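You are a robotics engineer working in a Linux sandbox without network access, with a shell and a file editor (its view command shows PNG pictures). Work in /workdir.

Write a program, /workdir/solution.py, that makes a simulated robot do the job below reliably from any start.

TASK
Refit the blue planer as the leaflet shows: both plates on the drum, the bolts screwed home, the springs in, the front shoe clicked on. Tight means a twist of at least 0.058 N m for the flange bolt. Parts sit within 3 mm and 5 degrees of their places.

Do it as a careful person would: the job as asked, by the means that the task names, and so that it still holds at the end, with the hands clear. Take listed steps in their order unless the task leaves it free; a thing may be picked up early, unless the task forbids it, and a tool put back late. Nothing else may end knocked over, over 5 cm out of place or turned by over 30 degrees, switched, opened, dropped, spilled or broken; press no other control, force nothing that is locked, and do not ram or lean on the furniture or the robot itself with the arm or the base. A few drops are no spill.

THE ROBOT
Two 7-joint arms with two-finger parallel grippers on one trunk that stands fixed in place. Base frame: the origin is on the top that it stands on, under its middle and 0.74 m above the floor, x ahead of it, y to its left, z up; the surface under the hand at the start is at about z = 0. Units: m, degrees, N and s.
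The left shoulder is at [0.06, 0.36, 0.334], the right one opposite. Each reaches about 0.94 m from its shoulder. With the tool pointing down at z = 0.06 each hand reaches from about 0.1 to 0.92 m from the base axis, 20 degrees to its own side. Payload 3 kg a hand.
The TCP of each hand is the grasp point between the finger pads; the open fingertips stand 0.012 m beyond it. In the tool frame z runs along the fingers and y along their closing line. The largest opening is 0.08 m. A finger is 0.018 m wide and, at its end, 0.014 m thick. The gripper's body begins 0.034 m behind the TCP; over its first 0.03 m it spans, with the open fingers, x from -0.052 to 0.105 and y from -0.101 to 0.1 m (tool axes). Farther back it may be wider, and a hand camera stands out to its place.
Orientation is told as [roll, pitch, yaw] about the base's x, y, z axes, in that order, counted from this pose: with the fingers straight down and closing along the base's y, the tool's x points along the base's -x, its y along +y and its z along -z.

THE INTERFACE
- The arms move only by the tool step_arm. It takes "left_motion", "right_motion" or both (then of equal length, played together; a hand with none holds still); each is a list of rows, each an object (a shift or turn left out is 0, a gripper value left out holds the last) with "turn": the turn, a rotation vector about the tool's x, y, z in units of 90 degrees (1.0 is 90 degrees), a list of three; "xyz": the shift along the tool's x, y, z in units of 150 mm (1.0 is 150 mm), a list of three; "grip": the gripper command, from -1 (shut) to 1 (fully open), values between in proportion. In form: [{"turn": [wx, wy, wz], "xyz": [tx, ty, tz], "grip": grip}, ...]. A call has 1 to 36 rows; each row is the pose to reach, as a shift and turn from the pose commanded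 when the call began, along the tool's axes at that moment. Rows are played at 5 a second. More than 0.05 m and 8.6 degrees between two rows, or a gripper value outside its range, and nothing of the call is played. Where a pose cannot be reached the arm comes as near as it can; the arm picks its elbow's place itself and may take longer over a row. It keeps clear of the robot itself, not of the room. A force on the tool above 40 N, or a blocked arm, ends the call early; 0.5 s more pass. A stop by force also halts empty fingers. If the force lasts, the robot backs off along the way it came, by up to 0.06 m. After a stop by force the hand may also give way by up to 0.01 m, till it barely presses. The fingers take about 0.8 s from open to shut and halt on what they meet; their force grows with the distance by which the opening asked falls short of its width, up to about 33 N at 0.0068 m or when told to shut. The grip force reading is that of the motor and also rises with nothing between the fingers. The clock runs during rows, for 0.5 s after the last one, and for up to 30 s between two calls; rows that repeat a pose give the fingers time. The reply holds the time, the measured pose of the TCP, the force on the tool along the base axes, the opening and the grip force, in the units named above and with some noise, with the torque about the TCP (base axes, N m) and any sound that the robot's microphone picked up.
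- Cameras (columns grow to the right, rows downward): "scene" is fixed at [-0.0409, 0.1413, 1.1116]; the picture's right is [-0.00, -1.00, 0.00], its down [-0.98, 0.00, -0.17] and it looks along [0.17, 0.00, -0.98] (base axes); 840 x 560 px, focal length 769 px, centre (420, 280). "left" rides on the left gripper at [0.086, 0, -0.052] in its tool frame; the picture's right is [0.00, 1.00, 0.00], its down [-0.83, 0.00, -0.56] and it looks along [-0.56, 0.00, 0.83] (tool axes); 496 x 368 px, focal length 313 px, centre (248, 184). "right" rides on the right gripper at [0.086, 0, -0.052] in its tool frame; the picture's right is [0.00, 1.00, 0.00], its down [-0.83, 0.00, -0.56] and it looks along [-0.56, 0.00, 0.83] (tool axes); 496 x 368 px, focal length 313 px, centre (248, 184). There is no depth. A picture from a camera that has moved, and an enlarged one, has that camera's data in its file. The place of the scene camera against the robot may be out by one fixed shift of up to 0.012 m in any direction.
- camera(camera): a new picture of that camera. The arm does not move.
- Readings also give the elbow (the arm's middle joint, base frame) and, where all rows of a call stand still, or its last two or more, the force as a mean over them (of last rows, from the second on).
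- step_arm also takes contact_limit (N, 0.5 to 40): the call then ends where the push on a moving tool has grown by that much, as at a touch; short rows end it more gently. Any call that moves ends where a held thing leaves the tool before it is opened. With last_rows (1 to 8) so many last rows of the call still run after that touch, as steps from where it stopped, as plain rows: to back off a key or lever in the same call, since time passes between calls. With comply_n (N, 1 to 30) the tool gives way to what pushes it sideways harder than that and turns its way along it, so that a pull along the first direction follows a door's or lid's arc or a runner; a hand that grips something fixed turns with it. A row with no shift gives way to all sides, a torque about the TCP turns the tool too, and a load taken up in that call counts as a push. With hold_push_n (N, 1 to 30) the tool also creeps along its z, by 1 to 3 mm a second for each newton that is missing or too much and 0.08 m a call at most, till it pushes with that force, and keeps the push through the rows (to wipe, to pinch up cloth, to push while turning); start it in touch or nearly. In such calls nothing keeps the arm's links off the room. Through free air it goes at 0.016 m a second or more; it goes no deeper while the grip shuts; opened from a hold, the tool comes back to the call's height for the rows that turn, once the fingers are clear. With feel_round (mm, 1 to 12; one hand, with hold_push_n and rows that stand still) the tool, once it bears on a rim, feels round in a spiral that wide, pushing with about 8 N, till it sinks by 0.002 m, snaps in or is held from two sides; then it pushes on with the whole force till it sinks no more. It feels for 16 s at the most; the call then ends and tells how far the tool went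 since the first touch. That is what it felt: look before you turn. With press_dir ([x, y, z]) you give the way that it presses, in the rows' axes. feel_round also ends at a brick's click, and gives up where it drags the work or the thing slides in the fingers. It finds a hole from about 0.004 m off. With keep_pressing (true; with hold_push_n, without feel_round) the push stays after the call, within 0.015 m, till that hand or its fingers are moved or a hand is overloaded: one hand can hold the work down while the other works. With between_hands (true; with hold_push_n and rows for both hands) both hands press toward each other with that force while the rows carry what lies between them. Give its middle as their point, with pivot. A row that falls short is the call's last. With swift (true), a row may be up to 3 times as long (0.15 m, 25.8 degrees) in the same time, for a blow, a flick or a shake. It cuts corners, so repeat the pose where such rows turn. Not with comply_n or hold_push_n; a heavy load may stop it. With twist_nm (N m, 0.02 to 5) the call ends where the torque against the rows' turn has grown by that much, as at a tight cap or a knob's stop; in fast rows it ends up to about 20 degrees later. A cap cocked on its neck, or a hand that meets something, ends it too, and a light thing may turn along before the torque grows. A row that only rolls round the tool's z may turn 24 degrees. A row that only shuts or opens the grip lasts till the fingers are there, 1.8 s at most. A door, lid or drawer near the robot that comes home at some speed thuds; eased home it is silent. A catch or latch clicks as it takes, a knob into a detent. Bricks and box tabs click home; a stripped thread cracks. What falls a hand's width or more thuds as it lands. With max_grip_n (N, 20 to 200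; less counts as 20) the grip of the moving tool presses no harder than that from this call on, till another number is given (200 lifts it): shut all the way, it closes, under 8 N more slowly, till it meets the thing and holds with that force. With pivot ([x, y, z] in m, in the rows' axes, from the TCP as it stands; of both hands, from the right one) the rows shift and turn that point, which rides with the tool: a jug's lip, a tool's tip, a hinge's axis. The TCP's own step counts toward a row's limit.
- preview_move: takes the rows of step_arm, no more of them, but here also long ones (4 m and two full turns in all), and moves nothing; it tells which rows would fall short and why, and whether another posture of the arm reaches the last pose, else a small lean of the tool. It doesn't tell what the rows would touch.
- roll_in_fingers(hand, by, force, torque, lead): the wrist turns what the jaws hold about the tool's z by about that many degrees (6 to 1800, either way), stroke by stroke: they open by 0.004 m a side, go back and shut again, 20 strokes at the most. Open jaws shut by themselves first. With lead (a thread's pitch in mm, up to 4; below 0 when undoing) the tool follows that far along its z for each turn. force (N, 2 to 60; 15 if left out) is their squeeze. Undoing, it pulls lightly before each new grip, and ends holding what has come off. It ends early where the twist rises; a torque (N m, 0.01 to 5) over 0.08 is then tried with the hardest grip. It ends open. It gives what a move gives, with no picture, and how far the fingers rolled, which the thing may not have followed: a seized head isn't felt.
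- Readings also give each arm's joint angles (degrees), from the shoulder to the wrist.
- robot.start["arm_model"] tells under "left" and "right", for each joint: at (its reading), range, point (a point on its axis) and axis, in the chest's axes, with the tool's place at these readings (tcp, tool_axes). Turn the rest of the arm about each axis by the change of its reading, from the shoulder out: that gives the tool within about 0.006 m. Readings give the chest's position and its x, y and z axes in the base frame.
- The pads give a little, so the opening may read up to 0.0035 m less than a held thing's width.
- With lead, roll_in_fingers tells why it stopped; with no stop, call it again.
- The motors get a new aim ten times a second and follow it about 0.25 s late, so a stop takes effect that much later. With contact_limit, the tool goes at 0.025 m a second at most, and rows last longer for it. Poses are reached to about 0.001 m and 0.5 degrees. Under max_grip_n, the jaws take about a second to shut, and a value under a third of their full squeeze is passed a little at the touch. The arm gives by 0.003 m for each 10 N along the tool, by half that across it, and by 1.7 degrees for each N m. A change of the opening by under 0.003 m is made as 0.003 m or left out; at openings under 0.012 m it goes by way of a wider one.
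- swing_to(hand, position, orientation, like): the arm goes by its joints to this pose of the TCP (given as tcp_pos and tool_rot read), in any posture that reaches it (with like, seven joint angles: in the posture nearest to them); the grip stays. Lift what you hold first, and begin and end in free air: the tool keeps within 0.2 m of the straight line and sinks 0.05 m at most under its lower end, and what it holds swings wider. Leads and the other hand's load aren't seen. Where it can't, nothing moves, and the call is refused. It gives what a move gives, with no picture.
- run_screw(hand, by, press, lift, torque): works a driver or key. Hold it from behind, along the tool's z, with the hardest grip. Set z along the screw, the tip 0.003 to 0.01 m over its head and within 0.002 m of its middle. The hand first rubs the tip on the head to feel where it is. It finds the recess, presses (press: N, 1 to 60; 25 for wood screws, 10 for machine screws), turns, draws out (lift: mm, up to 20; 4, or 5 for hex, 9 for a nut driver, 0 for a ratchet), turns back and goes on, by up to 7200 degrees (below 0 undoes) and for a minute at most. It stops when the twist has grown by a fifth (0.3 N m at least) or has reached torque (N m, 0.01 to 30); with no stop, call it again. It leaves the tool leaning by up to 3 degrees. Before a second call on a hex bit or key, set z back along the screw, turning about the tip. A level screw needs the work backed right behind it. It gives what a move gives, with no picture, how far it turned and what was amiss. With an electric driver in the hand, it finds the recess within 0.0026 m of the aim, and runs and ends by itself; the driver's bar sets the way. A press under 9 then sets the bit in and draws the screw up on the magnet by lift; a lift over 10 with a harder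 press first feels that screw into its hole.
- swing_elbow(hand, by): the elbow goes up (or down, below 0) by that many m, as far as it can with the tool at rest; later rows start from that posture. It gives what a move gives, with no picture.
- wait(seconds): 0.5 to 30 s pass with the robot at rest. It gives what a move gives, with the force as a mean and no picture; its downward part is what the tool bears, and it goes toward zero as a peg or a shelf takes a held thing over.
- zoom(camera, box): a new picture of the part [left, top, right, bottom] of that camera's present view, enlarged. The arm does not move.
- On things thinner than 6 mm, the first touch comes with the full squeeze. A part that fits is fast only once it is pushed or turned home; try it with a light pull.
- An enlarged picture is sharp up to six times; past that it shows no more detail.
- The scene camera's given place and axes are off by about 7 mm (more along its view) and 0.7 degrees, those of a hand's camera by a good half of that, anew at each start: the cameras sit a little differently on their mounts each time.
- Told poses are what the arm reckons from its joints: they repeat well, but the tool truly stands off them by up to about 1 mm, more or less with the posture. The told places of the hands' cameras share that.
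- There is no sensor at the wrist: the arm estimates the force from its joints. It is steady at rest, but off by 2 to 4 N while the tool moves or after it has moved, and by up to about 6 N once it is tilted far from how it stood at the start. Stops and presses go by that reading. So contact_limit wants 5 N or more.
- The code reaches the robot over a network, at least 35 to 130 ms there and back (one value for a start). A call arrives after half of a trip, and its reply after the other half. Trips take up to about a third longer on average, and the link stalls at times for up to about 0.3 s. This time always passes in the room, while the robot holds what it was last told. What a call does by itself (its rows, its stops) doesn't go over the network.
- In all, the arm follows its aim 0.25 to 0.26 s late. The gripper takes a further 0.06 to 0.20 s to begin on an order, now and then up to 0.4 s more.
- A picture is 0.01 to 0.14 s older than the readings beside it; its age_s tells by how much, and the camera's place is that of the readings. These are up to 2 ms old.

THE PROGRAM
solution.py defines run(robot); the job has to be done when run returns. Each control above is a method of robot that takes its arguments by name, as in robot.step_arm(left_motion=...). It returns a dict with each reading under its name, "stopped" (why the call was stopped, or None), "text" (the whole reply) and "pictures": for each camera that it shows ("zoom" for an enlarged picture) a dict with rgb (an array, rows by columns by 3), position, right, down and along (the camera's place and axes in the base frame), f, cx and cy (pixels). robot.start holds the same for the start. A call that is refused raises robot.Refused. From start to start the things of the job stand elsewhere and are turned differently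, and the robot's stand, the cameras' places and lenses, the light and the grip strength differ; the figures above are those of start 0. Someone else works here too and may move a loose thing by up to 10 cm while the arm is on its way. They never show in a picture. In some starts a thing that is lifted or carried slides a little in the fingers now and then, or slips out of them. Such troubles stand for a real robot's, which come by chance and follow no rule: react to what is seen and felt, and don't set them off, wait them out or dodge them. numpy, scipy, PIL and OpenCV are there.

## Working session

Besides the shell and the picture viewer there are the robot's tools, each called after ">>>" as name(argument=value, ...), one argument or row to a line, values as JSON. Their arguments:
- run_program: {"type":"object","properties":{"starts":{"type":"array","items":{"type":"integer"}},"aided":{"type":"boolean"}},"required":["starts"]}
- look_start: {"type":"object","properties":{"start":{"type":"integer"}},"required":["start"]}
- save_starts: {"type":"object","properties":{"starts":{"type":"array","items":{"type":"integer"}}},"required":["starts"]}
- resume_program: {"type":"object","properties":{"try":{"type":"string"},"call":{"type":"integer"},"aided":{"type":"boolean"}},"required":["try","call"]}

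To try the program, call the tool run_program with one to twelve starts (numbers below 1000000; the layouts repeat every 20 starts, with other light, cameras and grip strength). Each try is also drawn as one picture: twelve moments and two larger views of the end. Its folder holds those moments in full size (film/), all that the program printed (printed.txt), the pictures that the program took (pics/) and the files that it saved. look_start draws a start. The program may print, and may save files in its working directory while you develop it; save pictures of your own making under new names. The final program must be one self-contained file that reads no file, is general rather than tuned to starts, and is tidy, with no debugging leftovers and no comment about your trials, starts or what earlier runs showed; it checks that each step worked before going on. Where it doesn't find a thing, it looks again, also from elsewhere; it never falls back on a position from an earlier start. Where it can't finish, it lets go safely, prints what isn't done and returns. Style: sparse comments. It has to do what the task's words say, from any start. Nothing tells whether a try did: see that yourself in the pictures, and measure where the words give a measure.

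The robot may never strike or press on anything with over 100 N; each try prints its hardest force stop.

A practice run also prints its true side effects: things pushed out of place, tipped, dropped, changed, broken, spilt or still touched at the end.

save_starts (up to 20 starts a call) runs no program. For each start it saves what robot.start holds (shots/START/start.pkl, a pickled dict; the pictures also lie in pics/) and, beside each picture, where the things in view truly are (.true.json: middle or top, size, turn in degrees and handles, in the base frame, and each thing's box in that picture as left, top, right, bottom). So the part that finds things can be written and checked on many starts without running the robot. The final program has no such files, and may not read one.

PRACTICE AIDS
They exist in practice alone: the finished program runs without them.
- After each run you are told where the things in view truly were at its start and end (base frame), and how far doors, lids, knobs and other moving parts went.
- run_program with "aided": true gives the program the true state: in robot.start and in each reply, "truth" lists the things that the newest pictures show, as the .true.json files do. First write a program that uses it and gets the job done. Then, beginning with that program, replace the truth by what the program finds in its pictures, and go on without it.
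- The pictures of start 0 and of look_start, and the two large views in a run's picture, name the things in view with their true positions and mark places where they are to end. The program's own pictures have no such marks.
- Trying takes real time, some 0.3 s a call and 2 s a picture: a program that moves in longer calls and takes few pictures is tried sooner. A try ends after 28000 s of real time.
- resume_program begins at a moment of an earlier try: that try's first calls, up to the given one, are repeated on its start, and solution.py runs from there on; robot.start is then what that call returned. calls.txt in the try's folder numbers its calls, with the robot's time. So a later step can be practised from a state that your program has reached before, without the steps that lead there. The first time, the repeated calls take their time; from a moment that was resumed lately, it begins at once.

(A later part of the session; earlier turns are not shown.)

```bash
cd /workdir && cat src/09_work.py && cat dev/t42.py && cat dev/t39.py
```

```text
# ---------------------------------------------------------------- ways to hold the parts

HOVER, SPREAD, TIGHT = 32, 23.4, 0.1
# By how much the fingers open beyond a part, and how clear they stay of other things.
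ROOM = (7, 2.0), (5.5, 1.0), (4, 0.2)


def leaning(tilt, depth):
    """The tool's pose over a part's top, tilted about the closing line, with the fingers reaching this deep."""
    a = math.radians(abs(tilt))
    return at(z=9 * math.sin(a) + 8.6 * math.cos(a) - depth) @ ry(tilt) @ DOWN @ at(z=-3.4)


def swerve(tool):
    """How far the tool is from pointing down with its camera toward the robot."""
    return math.degrees(math.acos(min(1.0, -tool[2, 2]))) + 0.06 * abs(heading(-tool[:3, 0]))


class Hold:
    """The tool's pose on a part as the fingers meet it, and the part's pose and width in the shut hand."""

    def __init__(self, tool, width, cost, skew=np.eye(4), plain=True):
        self.meets, self.held, self.width, self.cost, self.plain = skew @ tool, inv(tool), width, cost, plain
        self.on_hex, self.least = width == BOLT.width, width - 3.5


def top_holds(kind, skews=((0, 0),), asides=(0, 7, -7, 14, -14), shorts=(0, 1, 2.4), yaws=(0,), step=10):
    """Closing fingers turn a bolt onto its flats and right a spring, so these may be met askew."""
    return [Hold(rz(yaw) @ at(x=aside) @ leaning(tilt, kind.depth - short), kind.width,
                 0.5 * abs(tilt) + abs(roll) + 0.3 * abs(spin) + 30 * abs(aside) / kind.radius + 6 * short,
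                 rz(spin) @ at(z=-3) @ rx(roll) @ at(z=3), not (aside or short and kind.round))
            for yaw, tilt, (roll, spin), aside, short in product(yaws, span(40, step), skews, asides, shorts)]


def side_holds(width, z, most):
    """A round part is pinched at this height near the ends of the fingers, from any side."""
    return [Hold(at(z=z) @ ry(tilt) @ DOWN @ at(x, 0, -7.6 - abs(x) / 4), width, 30 + tilt ** 2 / 300 + abs(x))
            for tilt, x in product(span(most, 5), (0, 4, -4))]


HOLDS = {
    **{kind: top_holds(kind, yaws=(0, 180), step=5) for kind in PLATES},
    BOLT: top_holds(BOLT, [(0, spin) for spin in span(18, 9)], (0,), (0, 1.5)) + side_holds(14, -6.6, 180),
    SPRING: top_holds(SPRING, [(roll, 0) for roll in span(12, 6)], span(4, 2), (0, 1.5)) + side_holds(14, -2.8, 120),
    SHOE: top_holds(SHOE) + [Hold(at(33 * np.sign(tilt), 0, -8.3) @ rx(180) @ leaning(tilt, 7), SHOE.width, 30)
                             for tilt in span(50, 5) if tilt]}


def likenesses(thing, on_hex):
    """Turns of a part that make no difference to a hold."""
    if not thing.kind.round or on_hex:
        return turned(np.eye(4), 360, thing.kind.symmetry)
    ends = [np.eye(4)] + [at(z=-SPRING.height) @ rx(180)] * (thing.kind is SPRING)
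    return [end @ rz(a + heading((thing.pose @ end)[2] if thing.tilt > 3 else (thing.pose @ end)[0] * [1, -1, 1, 1]))
            for end in ends for a in range(0, 360, 15)]


class Grip:
    """A hold on a given part, which is turned by one of its likenesses."""

    def __init__(self, thing, hold, likeness):
        self.thing, self.kind, self.hold, self.likeness = thing, thing.kind, hold, likeness
        self.tool, self.opening, self.reachable = thing.pose @ likeness @ hold.meets, hold.width, None
        self.cost = hold.cost + 0.3 * swerve(self.tool) + 50 * abs(self.tool[2, 1])


def grips(thing, plain=False):
    """The ways to take a part, the least awkward first; plain ones leave a margin and suit any spin."""
    found = []
    for on_hex in (False,) if plain and thing.lying else (False, True):
        holds = [hold for hold in HOLDS[thing.kind] if hold.on_hex == on_hex and (hold.plain or not plain)]
        for likeness in likenesses(thing, on_hex) if holds else ():
            rises = (thing.pose @ likeness)[2] @ np.array([hold.meets for hold in holds])
            from_above = (rises[:, 2] < -0.55) & (abs(rises[:, 1]) < 0.5)
            found += [Grip(thing, holds[i], likeness) for i in np.flatnonzero(from_above)]
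    return sorted(found, key=lambda grip: grip.cost)


def pinches(thing, leans=range(-40, 61, 10), rolls=range(-24, 25, 12)):
    """Ways to take a part just as it lies, across its narrow way; it may turn between the closing fingers."""
    kind, points, found = thing.kind, carry(thing.pose, thing.kind.skin), []
    frames = [at(*thing.middle) @ rz(yaw) for yaw in range(0, 360, 6 if kind.round else 1)]
    if not kind.round:
        narrowest = turned_on(min(frames, key=lambda T: np.ptp(points @ T[:3, 1])), 180)
        frames = [T @ rx(roll) @ at(aside) for T, roll, aside in product(narrowest, rolls, span(36, 6))]
    for frame in frames:
        x, y, z = carry(inv(frame), points).T
        low, high = z[abs(x) < 8].min(initial=99), z[abs(x) < 8].max(initial=-99)
        ends = [low + 1, low + 3] + [high - 8.5, high - 6] * int(high - low > 16)
        for end, lean in product([end for end in ends if end < high - 1], leans):
            tool = frame @ at(z=end) @ leaning(lean, 0)
            local = carry(inv(tool), points)
            between, beyond = (local[(abs(local[:, 0]) < 11) & (local[:, 2] < deep), 1] for deep in (13, 19))
            width = np.ptp(between) if len(between) else 99
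            if width < 70 and local[:, 2].min() > -28 and (kind.round or np.ptp(beyond) < width + 3.5):
                cost = 4 * np.ptp(y) + 8 * (end - low) + np.linalg.norm(frame[:3, 3] - thing.middle)
                hold = Hold(inv(thing.pose) @ tool @ at(y=between.min() + width / 2), width, cost)
                hold.least = 2
                found.append(Grip(thing, hold, np.eye(4)))
    return found


class Goals:
    """Poses to bring a part to, on its seat or on the bench, and which holds are known to serve for that."""

    def __init__(self, poses, seated=False):
        self.poses, self.seated = np.reshape(poses, (-1, 4, 4)), seated
        self.served, self.stations = {}, {}


def entries(kind, seat):
    """The poses in which a part is let go: plates lean to clear the rear sole, bolts stand on their thread."""
    edge = at(0, -kind.width / 2, -kind.height)
    if kind in PLATES:
        return Goals([seat @ edge @ rx(17) @ inv(edge)], True)
    return Goals(turned_on(at(z=BOLT_TRAVEL * (kind is BOLT)) @ seat, 15 if kind.round else 180), True)


def turned_on(T, step):
    return [T @ rz(a) for a in range(0, 360, step)]


def turning(tool, axis, by, step=15):
    """Poses that turn the tool about an upright line through a point."""
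    count = max(1, math.ceil(abs(by) / step))
    return [at(*axis) @ rz(by * (i + 1) / count) @ at(*-axis) @ tool for i in range(count)]


# ---------------------------------------------------------------- handling the parts

class Porter(Scout):
    """Takes parts up and sets them down."""

    def __init__(self, robot):
        super().__init__(robot)
        self.taken = None
        self.start_afresh()

    def start_afresh(self):
        self.delivered, self.tried, self.visited, self.bumps = False, [], [], 0

    def roomy(self, ways, room=None, raise_by=0):
        """The grips that leave the hand room, the roomiest first, one for each way of turning the tool."""
        seen, room = set(), room or ROOM[:3 - self.bumps % 3]
        for (spare, need), grip in product(room, sorted(ways, key=lambda grip: grip.cost)):
            turn, tool = (grip.thing, *grip.tool[:3, :3].round(1).ravel()), at(z=raise_by) @ grip.tool
            width, others = grip.hold.width, self.besides(grip.thing)
            if turn not in seen and has_room(tool, width + spare, need, others):
                seen.add(turn)
                grip.opening = width + next(s for s, _ in ROOM if s == spare or has_room(tool, width + s, need, others))
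                yield grip

    def settings(self, thing, hold, goals):
        """Tool poses that bring the held part to one of the goals, each with the poses to follow."""
        screws = hold.on_hex and goals.seated
        short = at(z={BOLT: 0 if screws else 1.8, SPRING: 3, SHOE: 2}.get(thing.kind, 7))
        tools = goals.poses @ inv(hold.held)
        tools = tools[tools[:, 2, 2] < (-0.55 if goals.seated else -0.25)]
        for tool in sorted(tools, key=lambda T: swerve(rz(-30 * screws) @ T)):
            then = [tool] + (turning(tool, (tool @ hold.held)[:3, 3], -60) if screws else [])
            if (all(has_room(short @ T, hold.width + 4, 0.5, self.besides(thing)) for T in then)
                    and self.can_reach(at(z=HOVER) @ tool, then)):
                yield tool, then

    def serves(self, grip, goals):
        key = grip.hold.held.tobytes()
        if key not in goals.served:
            goals.served[key] = any(self.settings(grip.thing, grip.hold, goals))
        return goals.served[key]

    def within_reach(self, grip):
        if grip.reachable is None:
            grip.reachable = self.can_reach(at(z=HOVER) @ grip.tool, [grip.tool]) and self.hand.has_posture(grip.tool)
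        return grip.reachable

    def holds(self, hold):
        return hold.least < self.hand.opening < hold.width + 1.5

    def pick(self, grip):
        hand, thing = self.hand, grip.thing
        before = Thing(thing.kind, thing.pose)
        self.look_again(thing)
        moved = at(*thing.middle - before.middle) if thing.kind.round else thing.pose @ inv(before.pose)
        tool = moved @ grip.tool
        hand.move(at(z=thing.kind.depth + 8) @ tool, speed=60, opening=grip.opening)
        if hand.feel(tool, 6, 20) and hand.tool[2, 3] - tool[2, 3] > 2:
            self.bumps += 1
            raise Trouble(f'the fingers met something on their way to the {thing.kind.name}')
        hand.grip(0)
        if not self.holds(grip.hold):
            raise Trouble(f'the {thing.kind.name} was not gripped')
        self.things.remove(thing)
        self.taken = tool
        hand.move(at(z=HOVER) @ hand.aim, speed=40)

    def in_hand(self, grip, held):
        """The part's pose in the fingers, where it may have slid from the pose last known."""
        hand, kind = self.hand, grip.kind
        if not self.holds(grip.hold):
            raise Trouble(f'the {kind.name} has left the fingers')
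        held = held @ inv(grip.likeness)
        view = hand.look(carry(hand.tool @ held, kind.shape.corners), 8)
        return between_fingers(kind, view, held) @ grip.likeness

    def present(self, grip, hold, goals):
        """Bring the held part over one of the goals, and give that."""
        for tool, then in islice(self.settings(grip.thing, hold, goals), 6):
            hanging = tool[2, 3] - carry(tool @ hold.held, grip.kind.shape.corners)[:, 2].min()
            with suppress(NoWay):
                self.travel(at(z=HOVER + 10 * (grip.kind is SHOE)) @ tool, then, hanging=hanging)
                return tool @ hold.held
        raise NoWay(f'the {grip.kind.name} cannot be set down')

    def align(self, grip, hold, goals):
        """The goal over which the held part is brought, and the hold as it is seen there."""
        for _ in range(4):
            part, self.delivered = self.present(grip, hold, goals), goals.seated
            expected, hold = hold, Hold(inv(self.in_hand(grip, hold.held)), hold.width, 0)
            if gap(hold.held, expected.held)[1] < 6:
                return part, hold
        raise Trouble(f'the {grip.kind.name} does not sit still in the fingers')

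    def let_go(self, kind):
        hand, self.taken = self.hand, None
        hand.grip(hand.opening + 5)
        hand.move(hand.aim @ at(z=-HOVER) if kind in PLATES else at(z=HOVER) @ hand.aim, speed=50)

    def set_down(self, grip, goals):
        hand, hold = self.hand, grip.hold
        part, hold = self.align(grip, hold, goals) if grip.kind.round else (self.present(grip, hold, goals), hold)
        tool = part @ inv(hold.held)
        hand.move(at(z=16) @ tool, speed=60)
        hand.feel(at(z=-1) @ tool, 5.5, 10)
        self.let_go(grip.kind)

    def insert(self, grip, goals):
        """Set the held part on its seat and let go of it; a bolt that is held by its head is started on its thread."""
        hand, kind, hold = self.hand, grip.kind, grip.hold
        clear, short = {BOLT: (9, 2.5), SPRING: (12, 5), SHOE: (30, 5)}.get(kind, (11, 8))
        for _ in range(3):
            part, hold = self.align(grip, hold, goals)
            self.register(Thing(kind, hand.tool @ hold.held))
            tool = part @ inv(hold.held)
            hand.move(at(z=clear) @ tool, speed=60)
            hand.feel(at(z=-2) @ tool, 5.5, 10)
            if hand.tool[2, 3] - tool[2, 3] > short and kind not in PLATES:
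                hand.feel_round(3)
            if hand.tool[2, 3] - tool[2, 3] < short:
                if hold.on_hex and swerve(tool) < 15:
                    hand.move(at(z=-1) @ hand.aim)
                    hand.play(turning(hand.aim, part[:3, 3], -60, 7.5))
                return self.let_go(kind)
        raise Trouble(f'the {kind.name} did not go in')

    def bring(self, ways, goals):
        """Carry a part to one of the goals by the first of these grips that will do; False if none does."""
        for grip in islice((g for g in ways if self.serves(g, goals) and self.within_reach(g)), 12):
            if self.approach(grip.tool, [], grip.opening + 14 * grip.kind.round):
                self.pick(grip)
                (self.insert if goals.seated else self.set_down)(grip, goals)
                return True
        return False

    def approach(self, tool, then, opening):
        """Go to a place just over the tool's pose; False if there is no way to, or it was twice of no use."""
        with suppress(NoWay):
            if sum(np.less(gap(tool, T), (3, 8)).all() for T in self.tried) < 2:
                self.tried.append(tool)
                self.travel(at(z=HOVER) @ tool, [tool, *then], opening)
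                return True
        return False

    def recover(self):
        """Put back what is held, draw the hand up and forget where the loose parts were."""
        hand, taken, self.taken = self.hand, self.taken, None
        hand.aim = hand.tool
        if taken is not None:
            with suppress(Trouble, self.robot.Refused):
                if hand.opening > 2:
                    hand.move(at(z=HOVER) @ hand.aim, speed=50)
                    self.travel(at(z=HOVER) @ taken)
                    hand.feel(taken, 6, 20)
                    self.delivered = False
            self.lost_at = np.r_[hand.tool[:2, 3], floors(hand.tool[:3, 3]).max()]
        with suppress(Trouble, self.robot.Refused):
            hand.grip(max(hand.opening, 12) + 4)
            hand.move(at(z=HOVER) @ hand.aim, speed=50)
        self.forget()
from t39 import *
plan(0, (-129.8, -62.0)); plan(0, (-129.8, -61.4))
# offline: push plans for gap springs
from fake import *
import sys
Hand.has_posture = lambda self, T: True
class Done(Exception): pass
def plan(n, xy, layout=None, others=()):
    c = cell_for(n, 'left', layout, cls=Fitter); c.unseen = np.zeros((0, 3))
    thing = Thing(SPRING, at(*xy, -129)); c.things = [thing] + [Thing(q, s) for q, s in SEATS[:5]] + list(others)
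    goals = entries(SPRING, SEATS[6][1]); log = []
    for step in range(3):
        got = {}; t0 = time.time()
        def approach(tool, then, opening):
            f = sys._getframe(1); got.update(name=f.f_code.co_name, stack=f.f_back.f_code.co_name, tool=tool, loc=dict(f.f_locals)); raise Done
        c.approach = approach
        try: c.bring(c.roomy(grips(thing)), goals); c.shift([thing], goals)
        except NoWay: log.append('NOWAY'); break
        except Done: pass
        L = got['loc']; tl = untwist(got['tool'] @ DOWN).round(0)
        if got['name'] == 'push':
            log.append('push %s tool %s [%.0f]' % (L['shift'][:2], tl, time.time() - t0))
            new = Thing(SPRING, at(*L['shift']) @ thing.pose); c.things[0] = thing = new
        else:
            log.append('%s/%s %s o%s [%.0f]' % (got['name'], got['stack'], tl[3:], L['grip'].opening if 'grip' in L else L.get('shift'), time.time() - t0)); break
    print(layout or LAY[n], xy, ' | '.join(log), flush=True)
if __name__ == '__main__':
    for n, xy in ((0, (-130, -61)), (3, (-109, -55)), (6, (-127, -61)), (12, (-106, -55)), (13, (-111, -53)), (18, (-133, -62)), (0, (-106, -55)), (14, (-130, -61)), (14, (-106, -61)), (14, (-145, -61)), (9, (-106, -61)), (2, (-118, -58))):
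        plan(n, xy)
```

```bash
cd /workdir && cat src/07_room.py src/08_search.py src/11_fit.py
```

```text
# ---------------------------------------------------------------- moving about

# Left to the leaflets, the wall and the work at the next place.
KEEP_OUT = np.array([(100, 500, 30, 700, -50), (145, 500, 30, 700, 115), (145, 500, -900, -250, 115),
                     (320, 900, -900, 700, 500), (-190, 145, -900, -322, -85)])
BLOCKS = np.vstack([FIXTURES, KEEP_OUT])
# The mast between the arms and its foot, in the base frame.
MAST = np.array([(-0.16 * z, 0, z, 20) for z in range(110, 900, 30)], float)
MAST_FOOT = np.array([(-130, 73, -27, 27, 106), (-54, 54, -54, 54, 55)], float)
BODY = skin([np.vstack([box((-17, 17), (-98, 98), (-34,)), box((-19, 19), (-101, 101), (-45,)),
                        box((-21, 21), (-100, 100), (-112,))]),
             box((-52, -20), (-17, 17), (-81, -43)), box((71, 107), (-14, 14), (-84, -46)),
             np.vstack([box((80,), (-5, 5), (-80, -68)), box((20,), (-5, 5), (-106, -94))])], 7)
TIPS = {side: skin(finger_solids(side), 2.5) for side in (-1, 1)}
HIGH, SWING_HEIGHT = 75, 200
PARKING = np.array([(0, -20, 0, 125, 0, 75, 0), (-70, -20, 0, 125, 0, 75, 0), (-155, 0, 0, 125, 0, 55, 0)], float)
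WAYS = sorted(product(range(-150, 181, 30), (34.25, 17, 0, 50, -15)),
              key=lambda way: abs(way[1] - 34.25) + 0.15 * abs(way[0]) + 0.3 * abs(way[1]))


def outside(points, blocks):
    """By how much each point lies beside and above each block."""
    x, y, z = points.T[:3, :, None]
    return np.array([np.maximum(blocks[:, 0] - x, x - blocks[:, 1]), np.maximum(blocks[:, 2] - y, y - blocks[:, 3]),
                     z - blocks[:, 4]])


def apart(a, b):
    return (np.linalg.norm(a[:, None, :3] - b[:, :3], axis=2) - a[:, 3:] - b[:, 3]).min()


def over(balls, blocks):
    return (np.linalg.norm(outside(balls, blocks).clip(0), axis=0) - balls[:, 3:]).min()


def has_room(tool, opening, need, things=()):
    """Whether the hand stays this clear; its body counts as 4 mm larger, a height under its fingers threefold."""
    fingers = np.vstack([TIPS[s] + [0, s * opening / 2, 0] for s in (-1, 1)])
    for stride, (points, extra, weight) in product((13, 1), ((BODY, 4, 1), (fingers, 0, 3))):
        points = carry(tool, points[::stride])
        low, high = points.min(0) - 14, points.max(0) + 14
        near = BLOCKS[(BLOCKS[:, [0, 2]] < high[:2]).all(1) & (BLOCKS[:, [1, 3, 4]] > low).all(1)]
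        if (outside(points, near) * [[[1]], [[1]], [[weight]]]).max(0).min(initial=99) < need + extra:
            return False
        for thing in things if stride == 1 else ():
            close = points[np.linalg.norm(points - thing.pose[:3, 3], axis=1) < thing.kind.radius + 14]
            if thing.kind.shape.distance(carry(inv(thing.pose), close)).min(initial=99) < need + extra:
                return False
    return True


def swing(hand, q):
    """Go by the joints to a posture, drawn in where the hand would sweep through something; False if no way is free."""
    first, last = (np.r_[p[0], PARKING[0, 1:]] for p in (hand.q, q))
    for route in [q], [PARKING[0], q], [first, q], [first, PARKING[0], q], [PARKING[0], last, q], [first, last, q]:
        sweep = np.linspace([hand.q, *route[:-1]], route, 10)[1:-1].reshape(-1, 7) if hand.calibrated else ()
        if all(has_room(hand.linkage.frames(p)[2], 80, 0) for p in sweep):
            with suppress(hand.robot.Refused):
                for posture in route:
                    hand.swing(posture)
                return True
    return False


class Cell:
    """Both arms, of which one works while the other stands turned away."""

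    def __init__(self, robot):
        self.robot, self.things = robot, []
        self.hands = {side: Hand(robot, side) for side in ('left', 'right')}
        self.hand, self.parked = self.hands['right'], set()

    def clear(self, tool, column, elbow=WRIST[:0], forearm=WRIST[:0]):
        """Whether the hand and these links stay clear of the robot, and the arm of the fixtures."""
        linkage, other = self.hand.linkage, next(h for h in self.hands.values() if h is not self.hand)
        arm = np.vstack([elbow, forearm, placed(tool, WRIST)])
        moving = np.vstack([arm, placed(tool, HAND)])
        local = placed(inv(linkage.base), moving)
        if (over(arm, BLOCKS) < 5 or apart(local, MAST) < -4 or apart(moving[len(elbow):], column) < 30
                or apart(local, other.linkage.at_rest(*other.q)) < 24):
            return False
        return over(local, MAST_FOOT) > 5 or over(np.vstack([local[:len(arm)], local[-1]]), MAST_FOOT) > 5 and (
            outside(carry(inv(linkage.base) @ tool, BODY), MAST_FOOT).max(0).min() > 6)

    def fits(self, q, slack=5):
        if q is None or self.hand.linkage.slack(q) < slack:
            return False
        *balls, tool = self.hand.linkage.balls(q)
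        return self.clear(tool, *balls)

    def follow(self, q, start, vias):
        """The posture in which a straight move through the vias would end, or None."""
        for T in polyline(start, vias, 60, 20):
            q = self.hand.linkage.solve(T, q)
            if not self.fits(q):
                return None
        return q

    def postures(self, goal, then=()):
        """Postures high over the goal from which the arm gets down to it and on through further poses."""
        column = self.hand.linkage.balls(self.hand.q)[0][:4]
        for q in self.hand.linkage.postures(goal) if all(self.clear(T, column) for T in (goal, *then[-1:])) else ():
            if self.fits(q, 10) and self.follow(q, goal, then) is not None:
                q = self.follow(q, goal, [raised(goal, SWING_HEIGHT)])
                if q is not None:
                    yield q

    def can_reach(self, goal, then=()):
        return next(self.postures(goal, then), None) is not None

    def rise(self):
        """Draw the hand up to where the arm can swing, with a step aside if the other arm is in the way."""
        hand = self.hand
        for step in sorted(box(span(60, 30), span(60, 30), (0,)), key=np.linalg.norm):
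            vias = [at(*step) @ T for T in (hand.aim, raised(hand.aim, SWING_HEIGHT))]
            way = polyline(hand.aim, vias, 15, 15) if step.any() else ()
            if all(has_room(T, hand.opening, 2, self.things) for T in way) and hand.reaches(vias):
                return hand.move(*vias)
        raise NoWay(f'the {hand.side} arm cannot be drawn up')

    def travel(self, goal, then=(), opening=None, hanging=0.0):
        """Up, across and down to the goal, in a posture that also serves for the poses to follow."""
        hand = self.hand
        for height in (max(HIGH, SOLE + 15 + hanging), SWING_HEIGHT):
            vias = [raised(hand.aim, height), raised(goal, height), goal]
            free = all(has_room(T, 80, 9) for T in polyline(vias[0], vias[1:2], 40, 15))
            if free and self.follow(hand.q, hand.aim, [*vias, *then]) is not None and hand.reaches([*vias, *then]):
                return hand.move(*vias, opening=opening)
        high = raised(goal, SWING_HEIGHT)
        if all(hand.has_posture(T) for T in (goal, *then[-1:], high)):
            self.rise()
            for q in self.postures(goal, then):
                if swing(hand, q) and hand.reaches([high, goal, *then]):
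                    return hand.move(high, goal, opening=opening)
        raise NoWay(f'the {hand.side} arm finds no way there')

    def use(self, side):
        """Turn the other arm away and bring this one out."""
        for hand in sorted(self.hands.values(), key=lambda h: h.side == side):
            if hand.side != side and hand.side not in self.parked:
                if hand is self.hand:
                    self.rise()
                if not all(swing(hand, q) for q in PARKING):
                    raise NoWay(f'the {hand.side} arm cannot be turned away')
                self.parked.add(hand.side)
            elif hand.side == side and side in self.parked:
                for q in PARKING[1::-1]:
                    hand.swing(q)
                self.parked.remove(side)
        self.hand = self.hands[side]

    def view(self, target, margin, distance=180, unlike=(), ways=WAYS):
        """A picture of the target from the first yaw and pitch that is free and unlike these directions."""
        for extra, (yaw, pitch) in product((0, 100), ways):
            goal = facing(target, distance + extra, yaw, pitch)
            eye = (goal @ MOUNT)[:3, 3]
            if (all(angle(eye - target, direction) > 27 for direction in unlike)
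                    and outside(np.linspace(target, eye, 30)[4:], FIXTURES).max(0).min() > 2
                    and has_room(goal, 80, 9, self.things) and self.can_reach(goal)):
                with suppress(NoWay):
                    self.travel(goal)
                    return self.hand.look(target, margin)
        raise NoWay('there is no way to look there')

    def bring_out(self, side):
        """Make this arm the working one, with its camera set right against the planer."""
        self.use(side)
        hand = self.hand
        if hand.calibrated:
            return
        hand.grip(80)
        hand.rebase(hand.linkage.base)
        known = [h for h in self.hands.values() if h.calibrated]
        hand.rebase(inv(known[0].linkage.base) if known else self.seek_planer())
        for attempt in range(3):
            self.travel(facing(np.array([-60, 60 * attempt, 0]), 380, 0))
            hand.mount = mount_from_fingers(hand.look())
            fingers = [hand.look(carry(hand.tool @ at(y=40 * s), PADS[s].points), 3) for s in (-1, 1)]
            aside = -80 * hand.linkage.side
            views = [self.view(np.array([0, -15, 0]), 62, 180 + 20 * attempt, ways=ways) for ways in (
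                [(0, 34), (aside, 34)], [(0, 0), (aside / 2, 0)], [(aside, 10), (-aside, 10)])]
            planer, worth = calibrate(hand, np.eye(4), fingers, views)
            if worth > 0.4:
                hand.rebase(planer)
                hand.calibrated = True
                return
        raise NoWay(f'the {side} camera could not be set right')

    def seek_planer(self):
        hand = self.hand
        for x, y in ((300, 30), (380, -120), (380, 180), (520, 30)):
            q = next(hand.linkage.postures(facing(np.array([x, y, 0]), 550, 0)), None)
            if q is not None:
                hand.swing(q)
                view = hand.look()
                hand.mount = mount_from_fingers(view)
                planer, worth = find_planer(view)
                if worth > 0.45:
                    return planer
        raise NoWay('the planer was not found')


# ---------------------------------------------------------------- finding the parts

def floors(point, within=0.0):
    """The heights of all that stands under a point."""
    return FIXTURES[outside(point[None], FIXTURES)[:2, 0].max(0) < within, 4]


def settled(kind, T, views):
    """A part that is about upright is taken as upright. The floor sets the height of a spring and a lying bolt."""
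    thing = Thing(kind, T, views)
    upright = thing.tilt < (8 if kind is SPRING else 2.5)
    if upright:
        thing.pose = aligned(T @ at(*kind.middle), 2, UP) @ at(*-kind.middle)
    if thing.lying or upright and kind is SPRING:
        way = UP if upright else thing.middle - views[0].camera[:3, 3]
        rises = floors(thing.middle, -1.5 * thing.lying) - thing.corners[:, 2].min()
        rise = max(rises[abs(rises) < 4.5], default=0) if thing.lying else min(rises[abs(rises + 1.2) < 3.2], default=0)
        thing.pose = at(*way / way[2] * rise) @ thing.pose
    return thing


def identify(kinds, views, spot, guess, others, bar):
    """The part that the views show best, if any. A first guess that leaves doubt is tried in all turns."""
    def best():
        # Seen from its end, a spring passes for a bolt more easily than a bolt for a spring.
        return max(found, key=lambda f: f[2] * (1.35 if f[0] is SPRING and f[2] > bar else 1))

    def doubt(kind, T, worth):
        sure = {SPRING: 1.7, BOLT: 1.2}.get(kind, 1.28)
        return worth < sure or Thing(kind, T).tilt > (8 if kind is SPRING else 3)

    found = []
    for kind in kinds:
        found.append((kind, *best_of(kind, views, *guess(kind), others)))
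        if kind is SPRING and not doubt(*found[-1]):
            break
    doubtful = sorted(found, key=lambda f: -f[2])[:2] if doubt(*best()) else []
    for centred, (kind, T, _) in product((0, 1), doubtful):
        found.append((kind, *tumbled(kind, at(*centred * (spot - carry(T, kind.middle))) @ T, views, others)))
        if best()[2] > 1.2:
            break
    kind, T, worth = best()
    return settled(kind, T, views) if worth > bar else None


class Scout(Cell):
    """Keeps a list of the parts seen, and of the places not yet searched."""

    def __init__(self, robot):
        super().__init__(robot)
        self.unseen, self.lost_at, self.searches = None, None, 0

    def forget(self):
        self.things, self.unseen = [thing for thing in self.things if thing.seated], None

    def note(self, thing):
        if thing and all(np.linalg.norm(thing.middle - known.middle) > 8 for known in self.things
                         if known.kind is thing.kind or not known.seated):
            self.things.append(thing)

    def besides(self, thing):
        return [other for other in self.things if other is not thing.real]

    def others(self, but=None):
        return [(STATION, np.eye(4), -1)] + [(t.kind.shape, t.pose, 0) for t in self.things if t is not but]

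    def on_bench(self, points):
        blocks = np.vstack([FIXTURES[FIXTURES[:, 4] > -100], KEEP_OUT])
        feet = [(*hand.linkage.points[1, :2], 135) for hand in self.hands.values()] + [(15, 0, 60)]
        local = carry(inv(self.hand.linkage.base), points)
        return ((outside(points, blocks)[:2].max(0).min(1) > 0)
                & np.all([np.hypot(local[:, 0] - x, local[:, 1] - y) > r for x, y, r in feet], axis=0))

    def pair(self, spot, margin):
        """Two views from well apart, the second slanting if it can; other ones after a search that came to nothing."""
        def sights():
            return [view.camera[:3, 3] - spot for view in views]

        views = [self.view(spot, margin)]
        with suppress(NoWay):
            for _ in range(1 + self.searches % 3):
                views.append(self.view(spot, margin, unlike=[UP, *sights()]))
        return views[-2:] if len(views) > 1 else views + [self.view(spot, margin, unlike=sights())]

    def examine(self, eye, spot, length):
        """The part that a patch of this length, seen from the eye, turns out to be."""
        def guess(kind):
            steps = span(max(4 + 2 * kind.grain, length / 2 - kind.radius / 2 - 20 * (length > 40)), kind.grain)
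            shifts = box(steps, steps, span(14, kind.grain))
            return [at(*spot) @ R for R in kind.rests], shifts + shifts[:, 2:] * (ray - UP)

        ray, low = (spot - eye) / (spot - eye)[2], floors(spot, 6)
        spot = spot + ray * (max(low[low < -115].max() + 2, -138) - spot[2])
        kinds, bar = ((SPRING, BOLT), 0.85) if length < 40 else ((SETTING, CLAMP, SHOE), 1.0)
        return identify(kinds, self.pair(spot, min(length, 100) / 2 + 11), spot, guess, self.others(), bar)

    def scan(self, spot, follow=True):
        """Look at the bench round a spot and examine every patch that no known part explains."""
        view = self.view(spot, 90, 320)
        uv = view.pixels(self.unseen)
        self.unseen = self.unseen[~(view.inside(uv, 30) & view.sample(uncovered(view, 8), uv))]
        mask = unlike_wood(view)
        for _ in range(10):
            for thing in self.things:
                mask &= ~cover(view, thing.corners, 3)
            found = [f for f in patches(view, mask) if f[1] < 150 and self.on_bench(f[0][None])[0]]
            if not found:
                return
            middle, length, outline = found[0]
            known = len(self.things)
            with suppress(NoWay):
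                if view.inside(outline, 1).all():
                    self.note(self.examine(view.camera[:3, 3], middle, length))
                elif follow:
                    self.scan(middle, False)
            if len(self.things) == known:
                mask &= cv2.fillConvexPoly(np.ones(mask.shape, np.uint8), outline, 0) > 0

    def scan_planer(self, kind, spot):
        """Look for a part that has fallen on the planer round a spot."""
        def guess(_):
            shifts = box(span(40, kind.grain), span(30, kind.grain), (0, 3, 6) if spot[2] < SOLE else (0,))
            return [at(*spot - UP * carry(R, kind.shape.corners)[:, 2].min()) @ R for R in kind.rests], shifts

        self.note(identify([kind], self.pair(spot, 25 + kind.radius), spot, guess, self.others(), 1.2))

    def seek(self, kind):
        """The loose parts of a kind, searched for outward from their tray or from where one was lost."""
        if self.unseen is None:
            spots = box(range(-313, 300, 30), range(-325, 500, 30), (-140,))
            self.unseen = np.vstack([spots[self.on_bench(spots)], PLANER_SPOTS])
        start, self.lost_at = kind.tray if self.lost_at is None else self.lost_at, None
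        while True:
            loose = [thing for thing in self.things if thing.kind is kind and not thing.seated]
            if loose:
                return loose
            if not len(self.unseen):
                self.searches += 1
                raise NoWay(f'no {kind.name} was found')
            nearest = np.linalg.norm(self.unseen - start, axis=1).argmin()
            spot, self.unseen = self.unseen[nearest], np.delete(self.unseen, nearest, 0)
            with suppress(NoWay):
                self.scan(spot) if spot[2] < -100 else self.scan_planer(kind, spot)

    def look_again(self, thing):
        """Make sure that the part has not moved and sharpen its pose, if it shows from where the hand is."""
        kind = thing.kind
        view = self.hand.look(thing.corners, 6)
        seen = inv(view.camera) @ thing.pose
        shown = view.edges(kind.shape, seen, blockers_in(view, self.others(thing)))[0]
        if len(shown) < 0.3 * len(kind.shape.outline(seen)):
            return
        T, worth = polish(kind, thing.pose, [view], self.others(thing))
        if worth < 0.75 or gap(T, thing.pose)[0] > 2.5 + kind.grain:
            self.lost_at = thing.middle
            raise Trouble(f'the {kind.name} is no longer where it was')
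        T, _ = polish(kind, thing.pose, [view, *thing.views], self.others(thing))
        thing.pose = settled(kind, T, [view]).pose

    def inspect(self, kind, seat):
        """The part that lies on or near this seat, if there is one."""
        def guess(_):
            steps = span(3 * kind.grain, kind.grain)
            turns = {BOLT: range(0, 60, 10), SPRING: range(0, 360, 60)}.get(kind, (0, 4, -4))
            return [seat @ rz(a) for a in turns], box(steps, steps, span(5, kind.grain) + 3)

        views = self.pair(carry(seat, kind.middle / 2), min(kind.radius, 40) + 6)
        return identify([kind], views, seat[:3, 3], guess, self.others(), 1.2)

    def register(self, hidden):
        """Take out what the arm's reckoning is off by in this posture."""
        view = self.hand.look(box((-42, 42), (-70, 50), (0,)))
        others = [(thing.kind.shape, thing.pose, 0.7) for thing in [*self.things, hidden]]
        T, worth = fit(PLANER, np.eye(4), [view], [0.3, 0.3, 0.1, 1e-3, 1e-3, 1e-3], (1.2, 0.7, 0.4), others)
        if worth > 0.3 and np.linalg.norm(T[:3, 3]) < 1.5:
            self.hand.rebase(T)


# ---------------------------------------------------------------- the job

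# How far a part may be beside and above its seat, and turned: when home, and when only set on it.
HOME, ON_PINS = (1.6, 1.5, 3), (7, 8, 22)
ROUGHLY = {BOLT: (2.5, 8, 14), SPRING: (2, 4.5, 8), SHOE: (2.5, 5, 5)}


def in_place(thing, seat, beside, above, turn):
    if not thing:
        return False
    kind = thing.kind
    off = thing.middle - carry(seat, kind.middle)
    yaw = (heading(thing.pose[:3, 0]) + kind.symmetry / 2) % kind.symmetry - kind.symmetry / 2
    return np.hypot(*off[:2]) < beside and off[2] < above and thing.tilt < turn and (kind.round or abs(yaw) < turn)


class Fitter(Shifter):
    """Brings the parts to their seats and makes them fast."""

    def fetch(self, kind, seat):
        goals = entries(kind, seat)
        for _ in range(12):
            things = self.seek(kind)
            if self.bring(self.roomy(grip for thing in things for grip in grips(thing)), goals):
                return
            self.shift(things, goals)
        raise NoWay(f'the {kind.name} cannot be got at')

    def nudge(self, plate, seat):
        """Slide a plate that rides on its pins to its seat and round there, under two fingertips, till it drops."""
        hand, now = self.hand, at(*plate.pose[:3, 3]) @ rz(heading(plate.pose[:3, 0]))
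        for touch in (at(y=-3) @ rz(yaw) @ leaning(0, 0) for yaw in (90, -90)):
            if self.approach(now @ touch, [seat @ touch], 42):
                hand.move(at(z=6) @ now @ touch, speed=40)
                hand.feel(at(z=-3) @ now @ touch, 6, 10)
                goal = raised(seat @ touch, hand.aim[2, 3])
                ring = [at(*1.3 * R[:3, 0]) @ goal for R in turned(rz(heading(goal[:3, 3] - hand.aim[:3, 3])), 361, 45)]
                hand.wipe([goal, *ring, goal], 4)
                return hand.move(at(z=HOVER) @ hand.aim, speed=30)

    def screw(self, bolt, seat):
        """Turn a started bolt home, a sixth of a turn at a time; True if it came tight."""
        hand, top = self.hand, min(bolt.pose[2, 3], seat[2, 3] + BOLT_TRAVEL)

        def tool(yaw, top):
            return at(*seat[:2, 3], max(top, seat[2, 3])) @ rz(yaw) @ leaning(0, BOLT.depth)

        for start in (30, -150):
            stroke = [tool(start - a, 0) for a in (0, 30, 60)]
            if self.can_reach(at(z=HOVER) @ stroke[0], stroke):
                break
        yaw = start - (start + 5 - heading(bolt.pose[:3, 0])) % 60 + 5
        self.travel(tool(yaw, top + 12), stroke, 16)
        if hand.feel(tool(yaw, top), 6, 15) and hand.tool[2, 3] > tool(yaw, top + 2)[2, 3]:
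            raise Trouble('the fingers met something on their way to the bolt')
        for _ in range(38):
            by = max(10, yaw - start + 60)
            tight = hand.roll(by, TIGHT)
            if tight:
                break
            yaw, top = yaw - by + 60, top - by / 360
            hand.move(tool(yaw, top), opening=16)
        hand.move(at(z=HOVER) @ hand.aim, speed=50)
        return tight

    def click(self, seat):
        """Press the shoe down ever harder, giving way to side forces; True if it was heard to take."""
        hand = self.hand
        tools = [seat @ rz(yaw) @ leaning(0, 0) for yaw in (0, 180, 90, -90)]
        if not any(self.can_reach(at(z=HOVER) @ T, [T]) and self.approach(T, [], 12) for T in tools):
            raise NoWay('the shoe cannot be pressed')
        hand.move(at(z=8 - HOVER) @ hand.aim, speed=60)
        hand.feel(at(z=-10) @ hand.aim, 6, 10)
        for _ in range(18):
            step = at(*0.12 * hand.force[:2], -1.3)
            if not hand.play([step @ hand.aim] * 3) or hand.heard_snap or hand.force[2] > 34:
                break
        hand.move(at(z=HOVER + 10) @ hand.aim, speed=50)
        return hand.heard_snap

    def attempt(self, kind, seat):
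        """Bring a part to its seat unless one is there, make it fast, and see whether it is home."""
        if not self.delivered:
            self.fetch(kind, seat)
        thing = self.inspect(kind, seat)
        for _ in range(3):
            if kind in PLATES and in_place(thing, seat, *ON_PINS) and not in_place(thing, seat, *HOME):
                self.nudge(thing, seat)
                thing = self.inspect(kind, seat)
        if not in_place(thing, seat, *ROUGHLY.get(kind, HOME)):
            print(f'The {kind.name} is not on its seat.')
            self.delivered, self.lost_at = False, seat[:3, 3]
            self.forget()
            self.note(thing)
            return False
        if kind in (BOLT, SHOE):
            fast = self.screw(thing, seat) if kind is BOLT else self.click(seat)
            thing = fast and self.inspect(kind, seat)
            if not in_place(thing, seat, *HOME):
                raise Trouble(f'the {kind.name} is not home')
        thing.seated = True
        self.things.append(thing)
        return True

    def fit_part(self, kind, seat):
        """True once the part is home. Where one arm finds no way, the other has a go."""
        sides = ['left', 'right'] if kind in (SPRING, SHOE) else ['right', 'left']
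        patience = 15
        self.start_afresh()
        while patience > 0:
            patience -= 1
            try:
                self.bring_out(sides[0])
                if self.attempt(kind, seat):
                    return True
            except (Trouble, ValueError, self.robot.Refused) as trouble:
                print(f'Setback: {trouble}.')
                self.recover()
                if isinstance(trouble, NoWay):
                    sides.reverse()
                    self.visited = []
                    patience -= 3
        return False


def run(robot):
    fitter = Fitter(robot)
    for done, (kind, seat) in enumerate(SEATS):
        if not fitter.fit_part(kind, seat):
            print('Not done: ' + ', '.join(kind.name for kind, _ in SEATS[done:]) + '.')
            break
    with suppress(Trouble, robot.Refused):
        fitter.rise()
```

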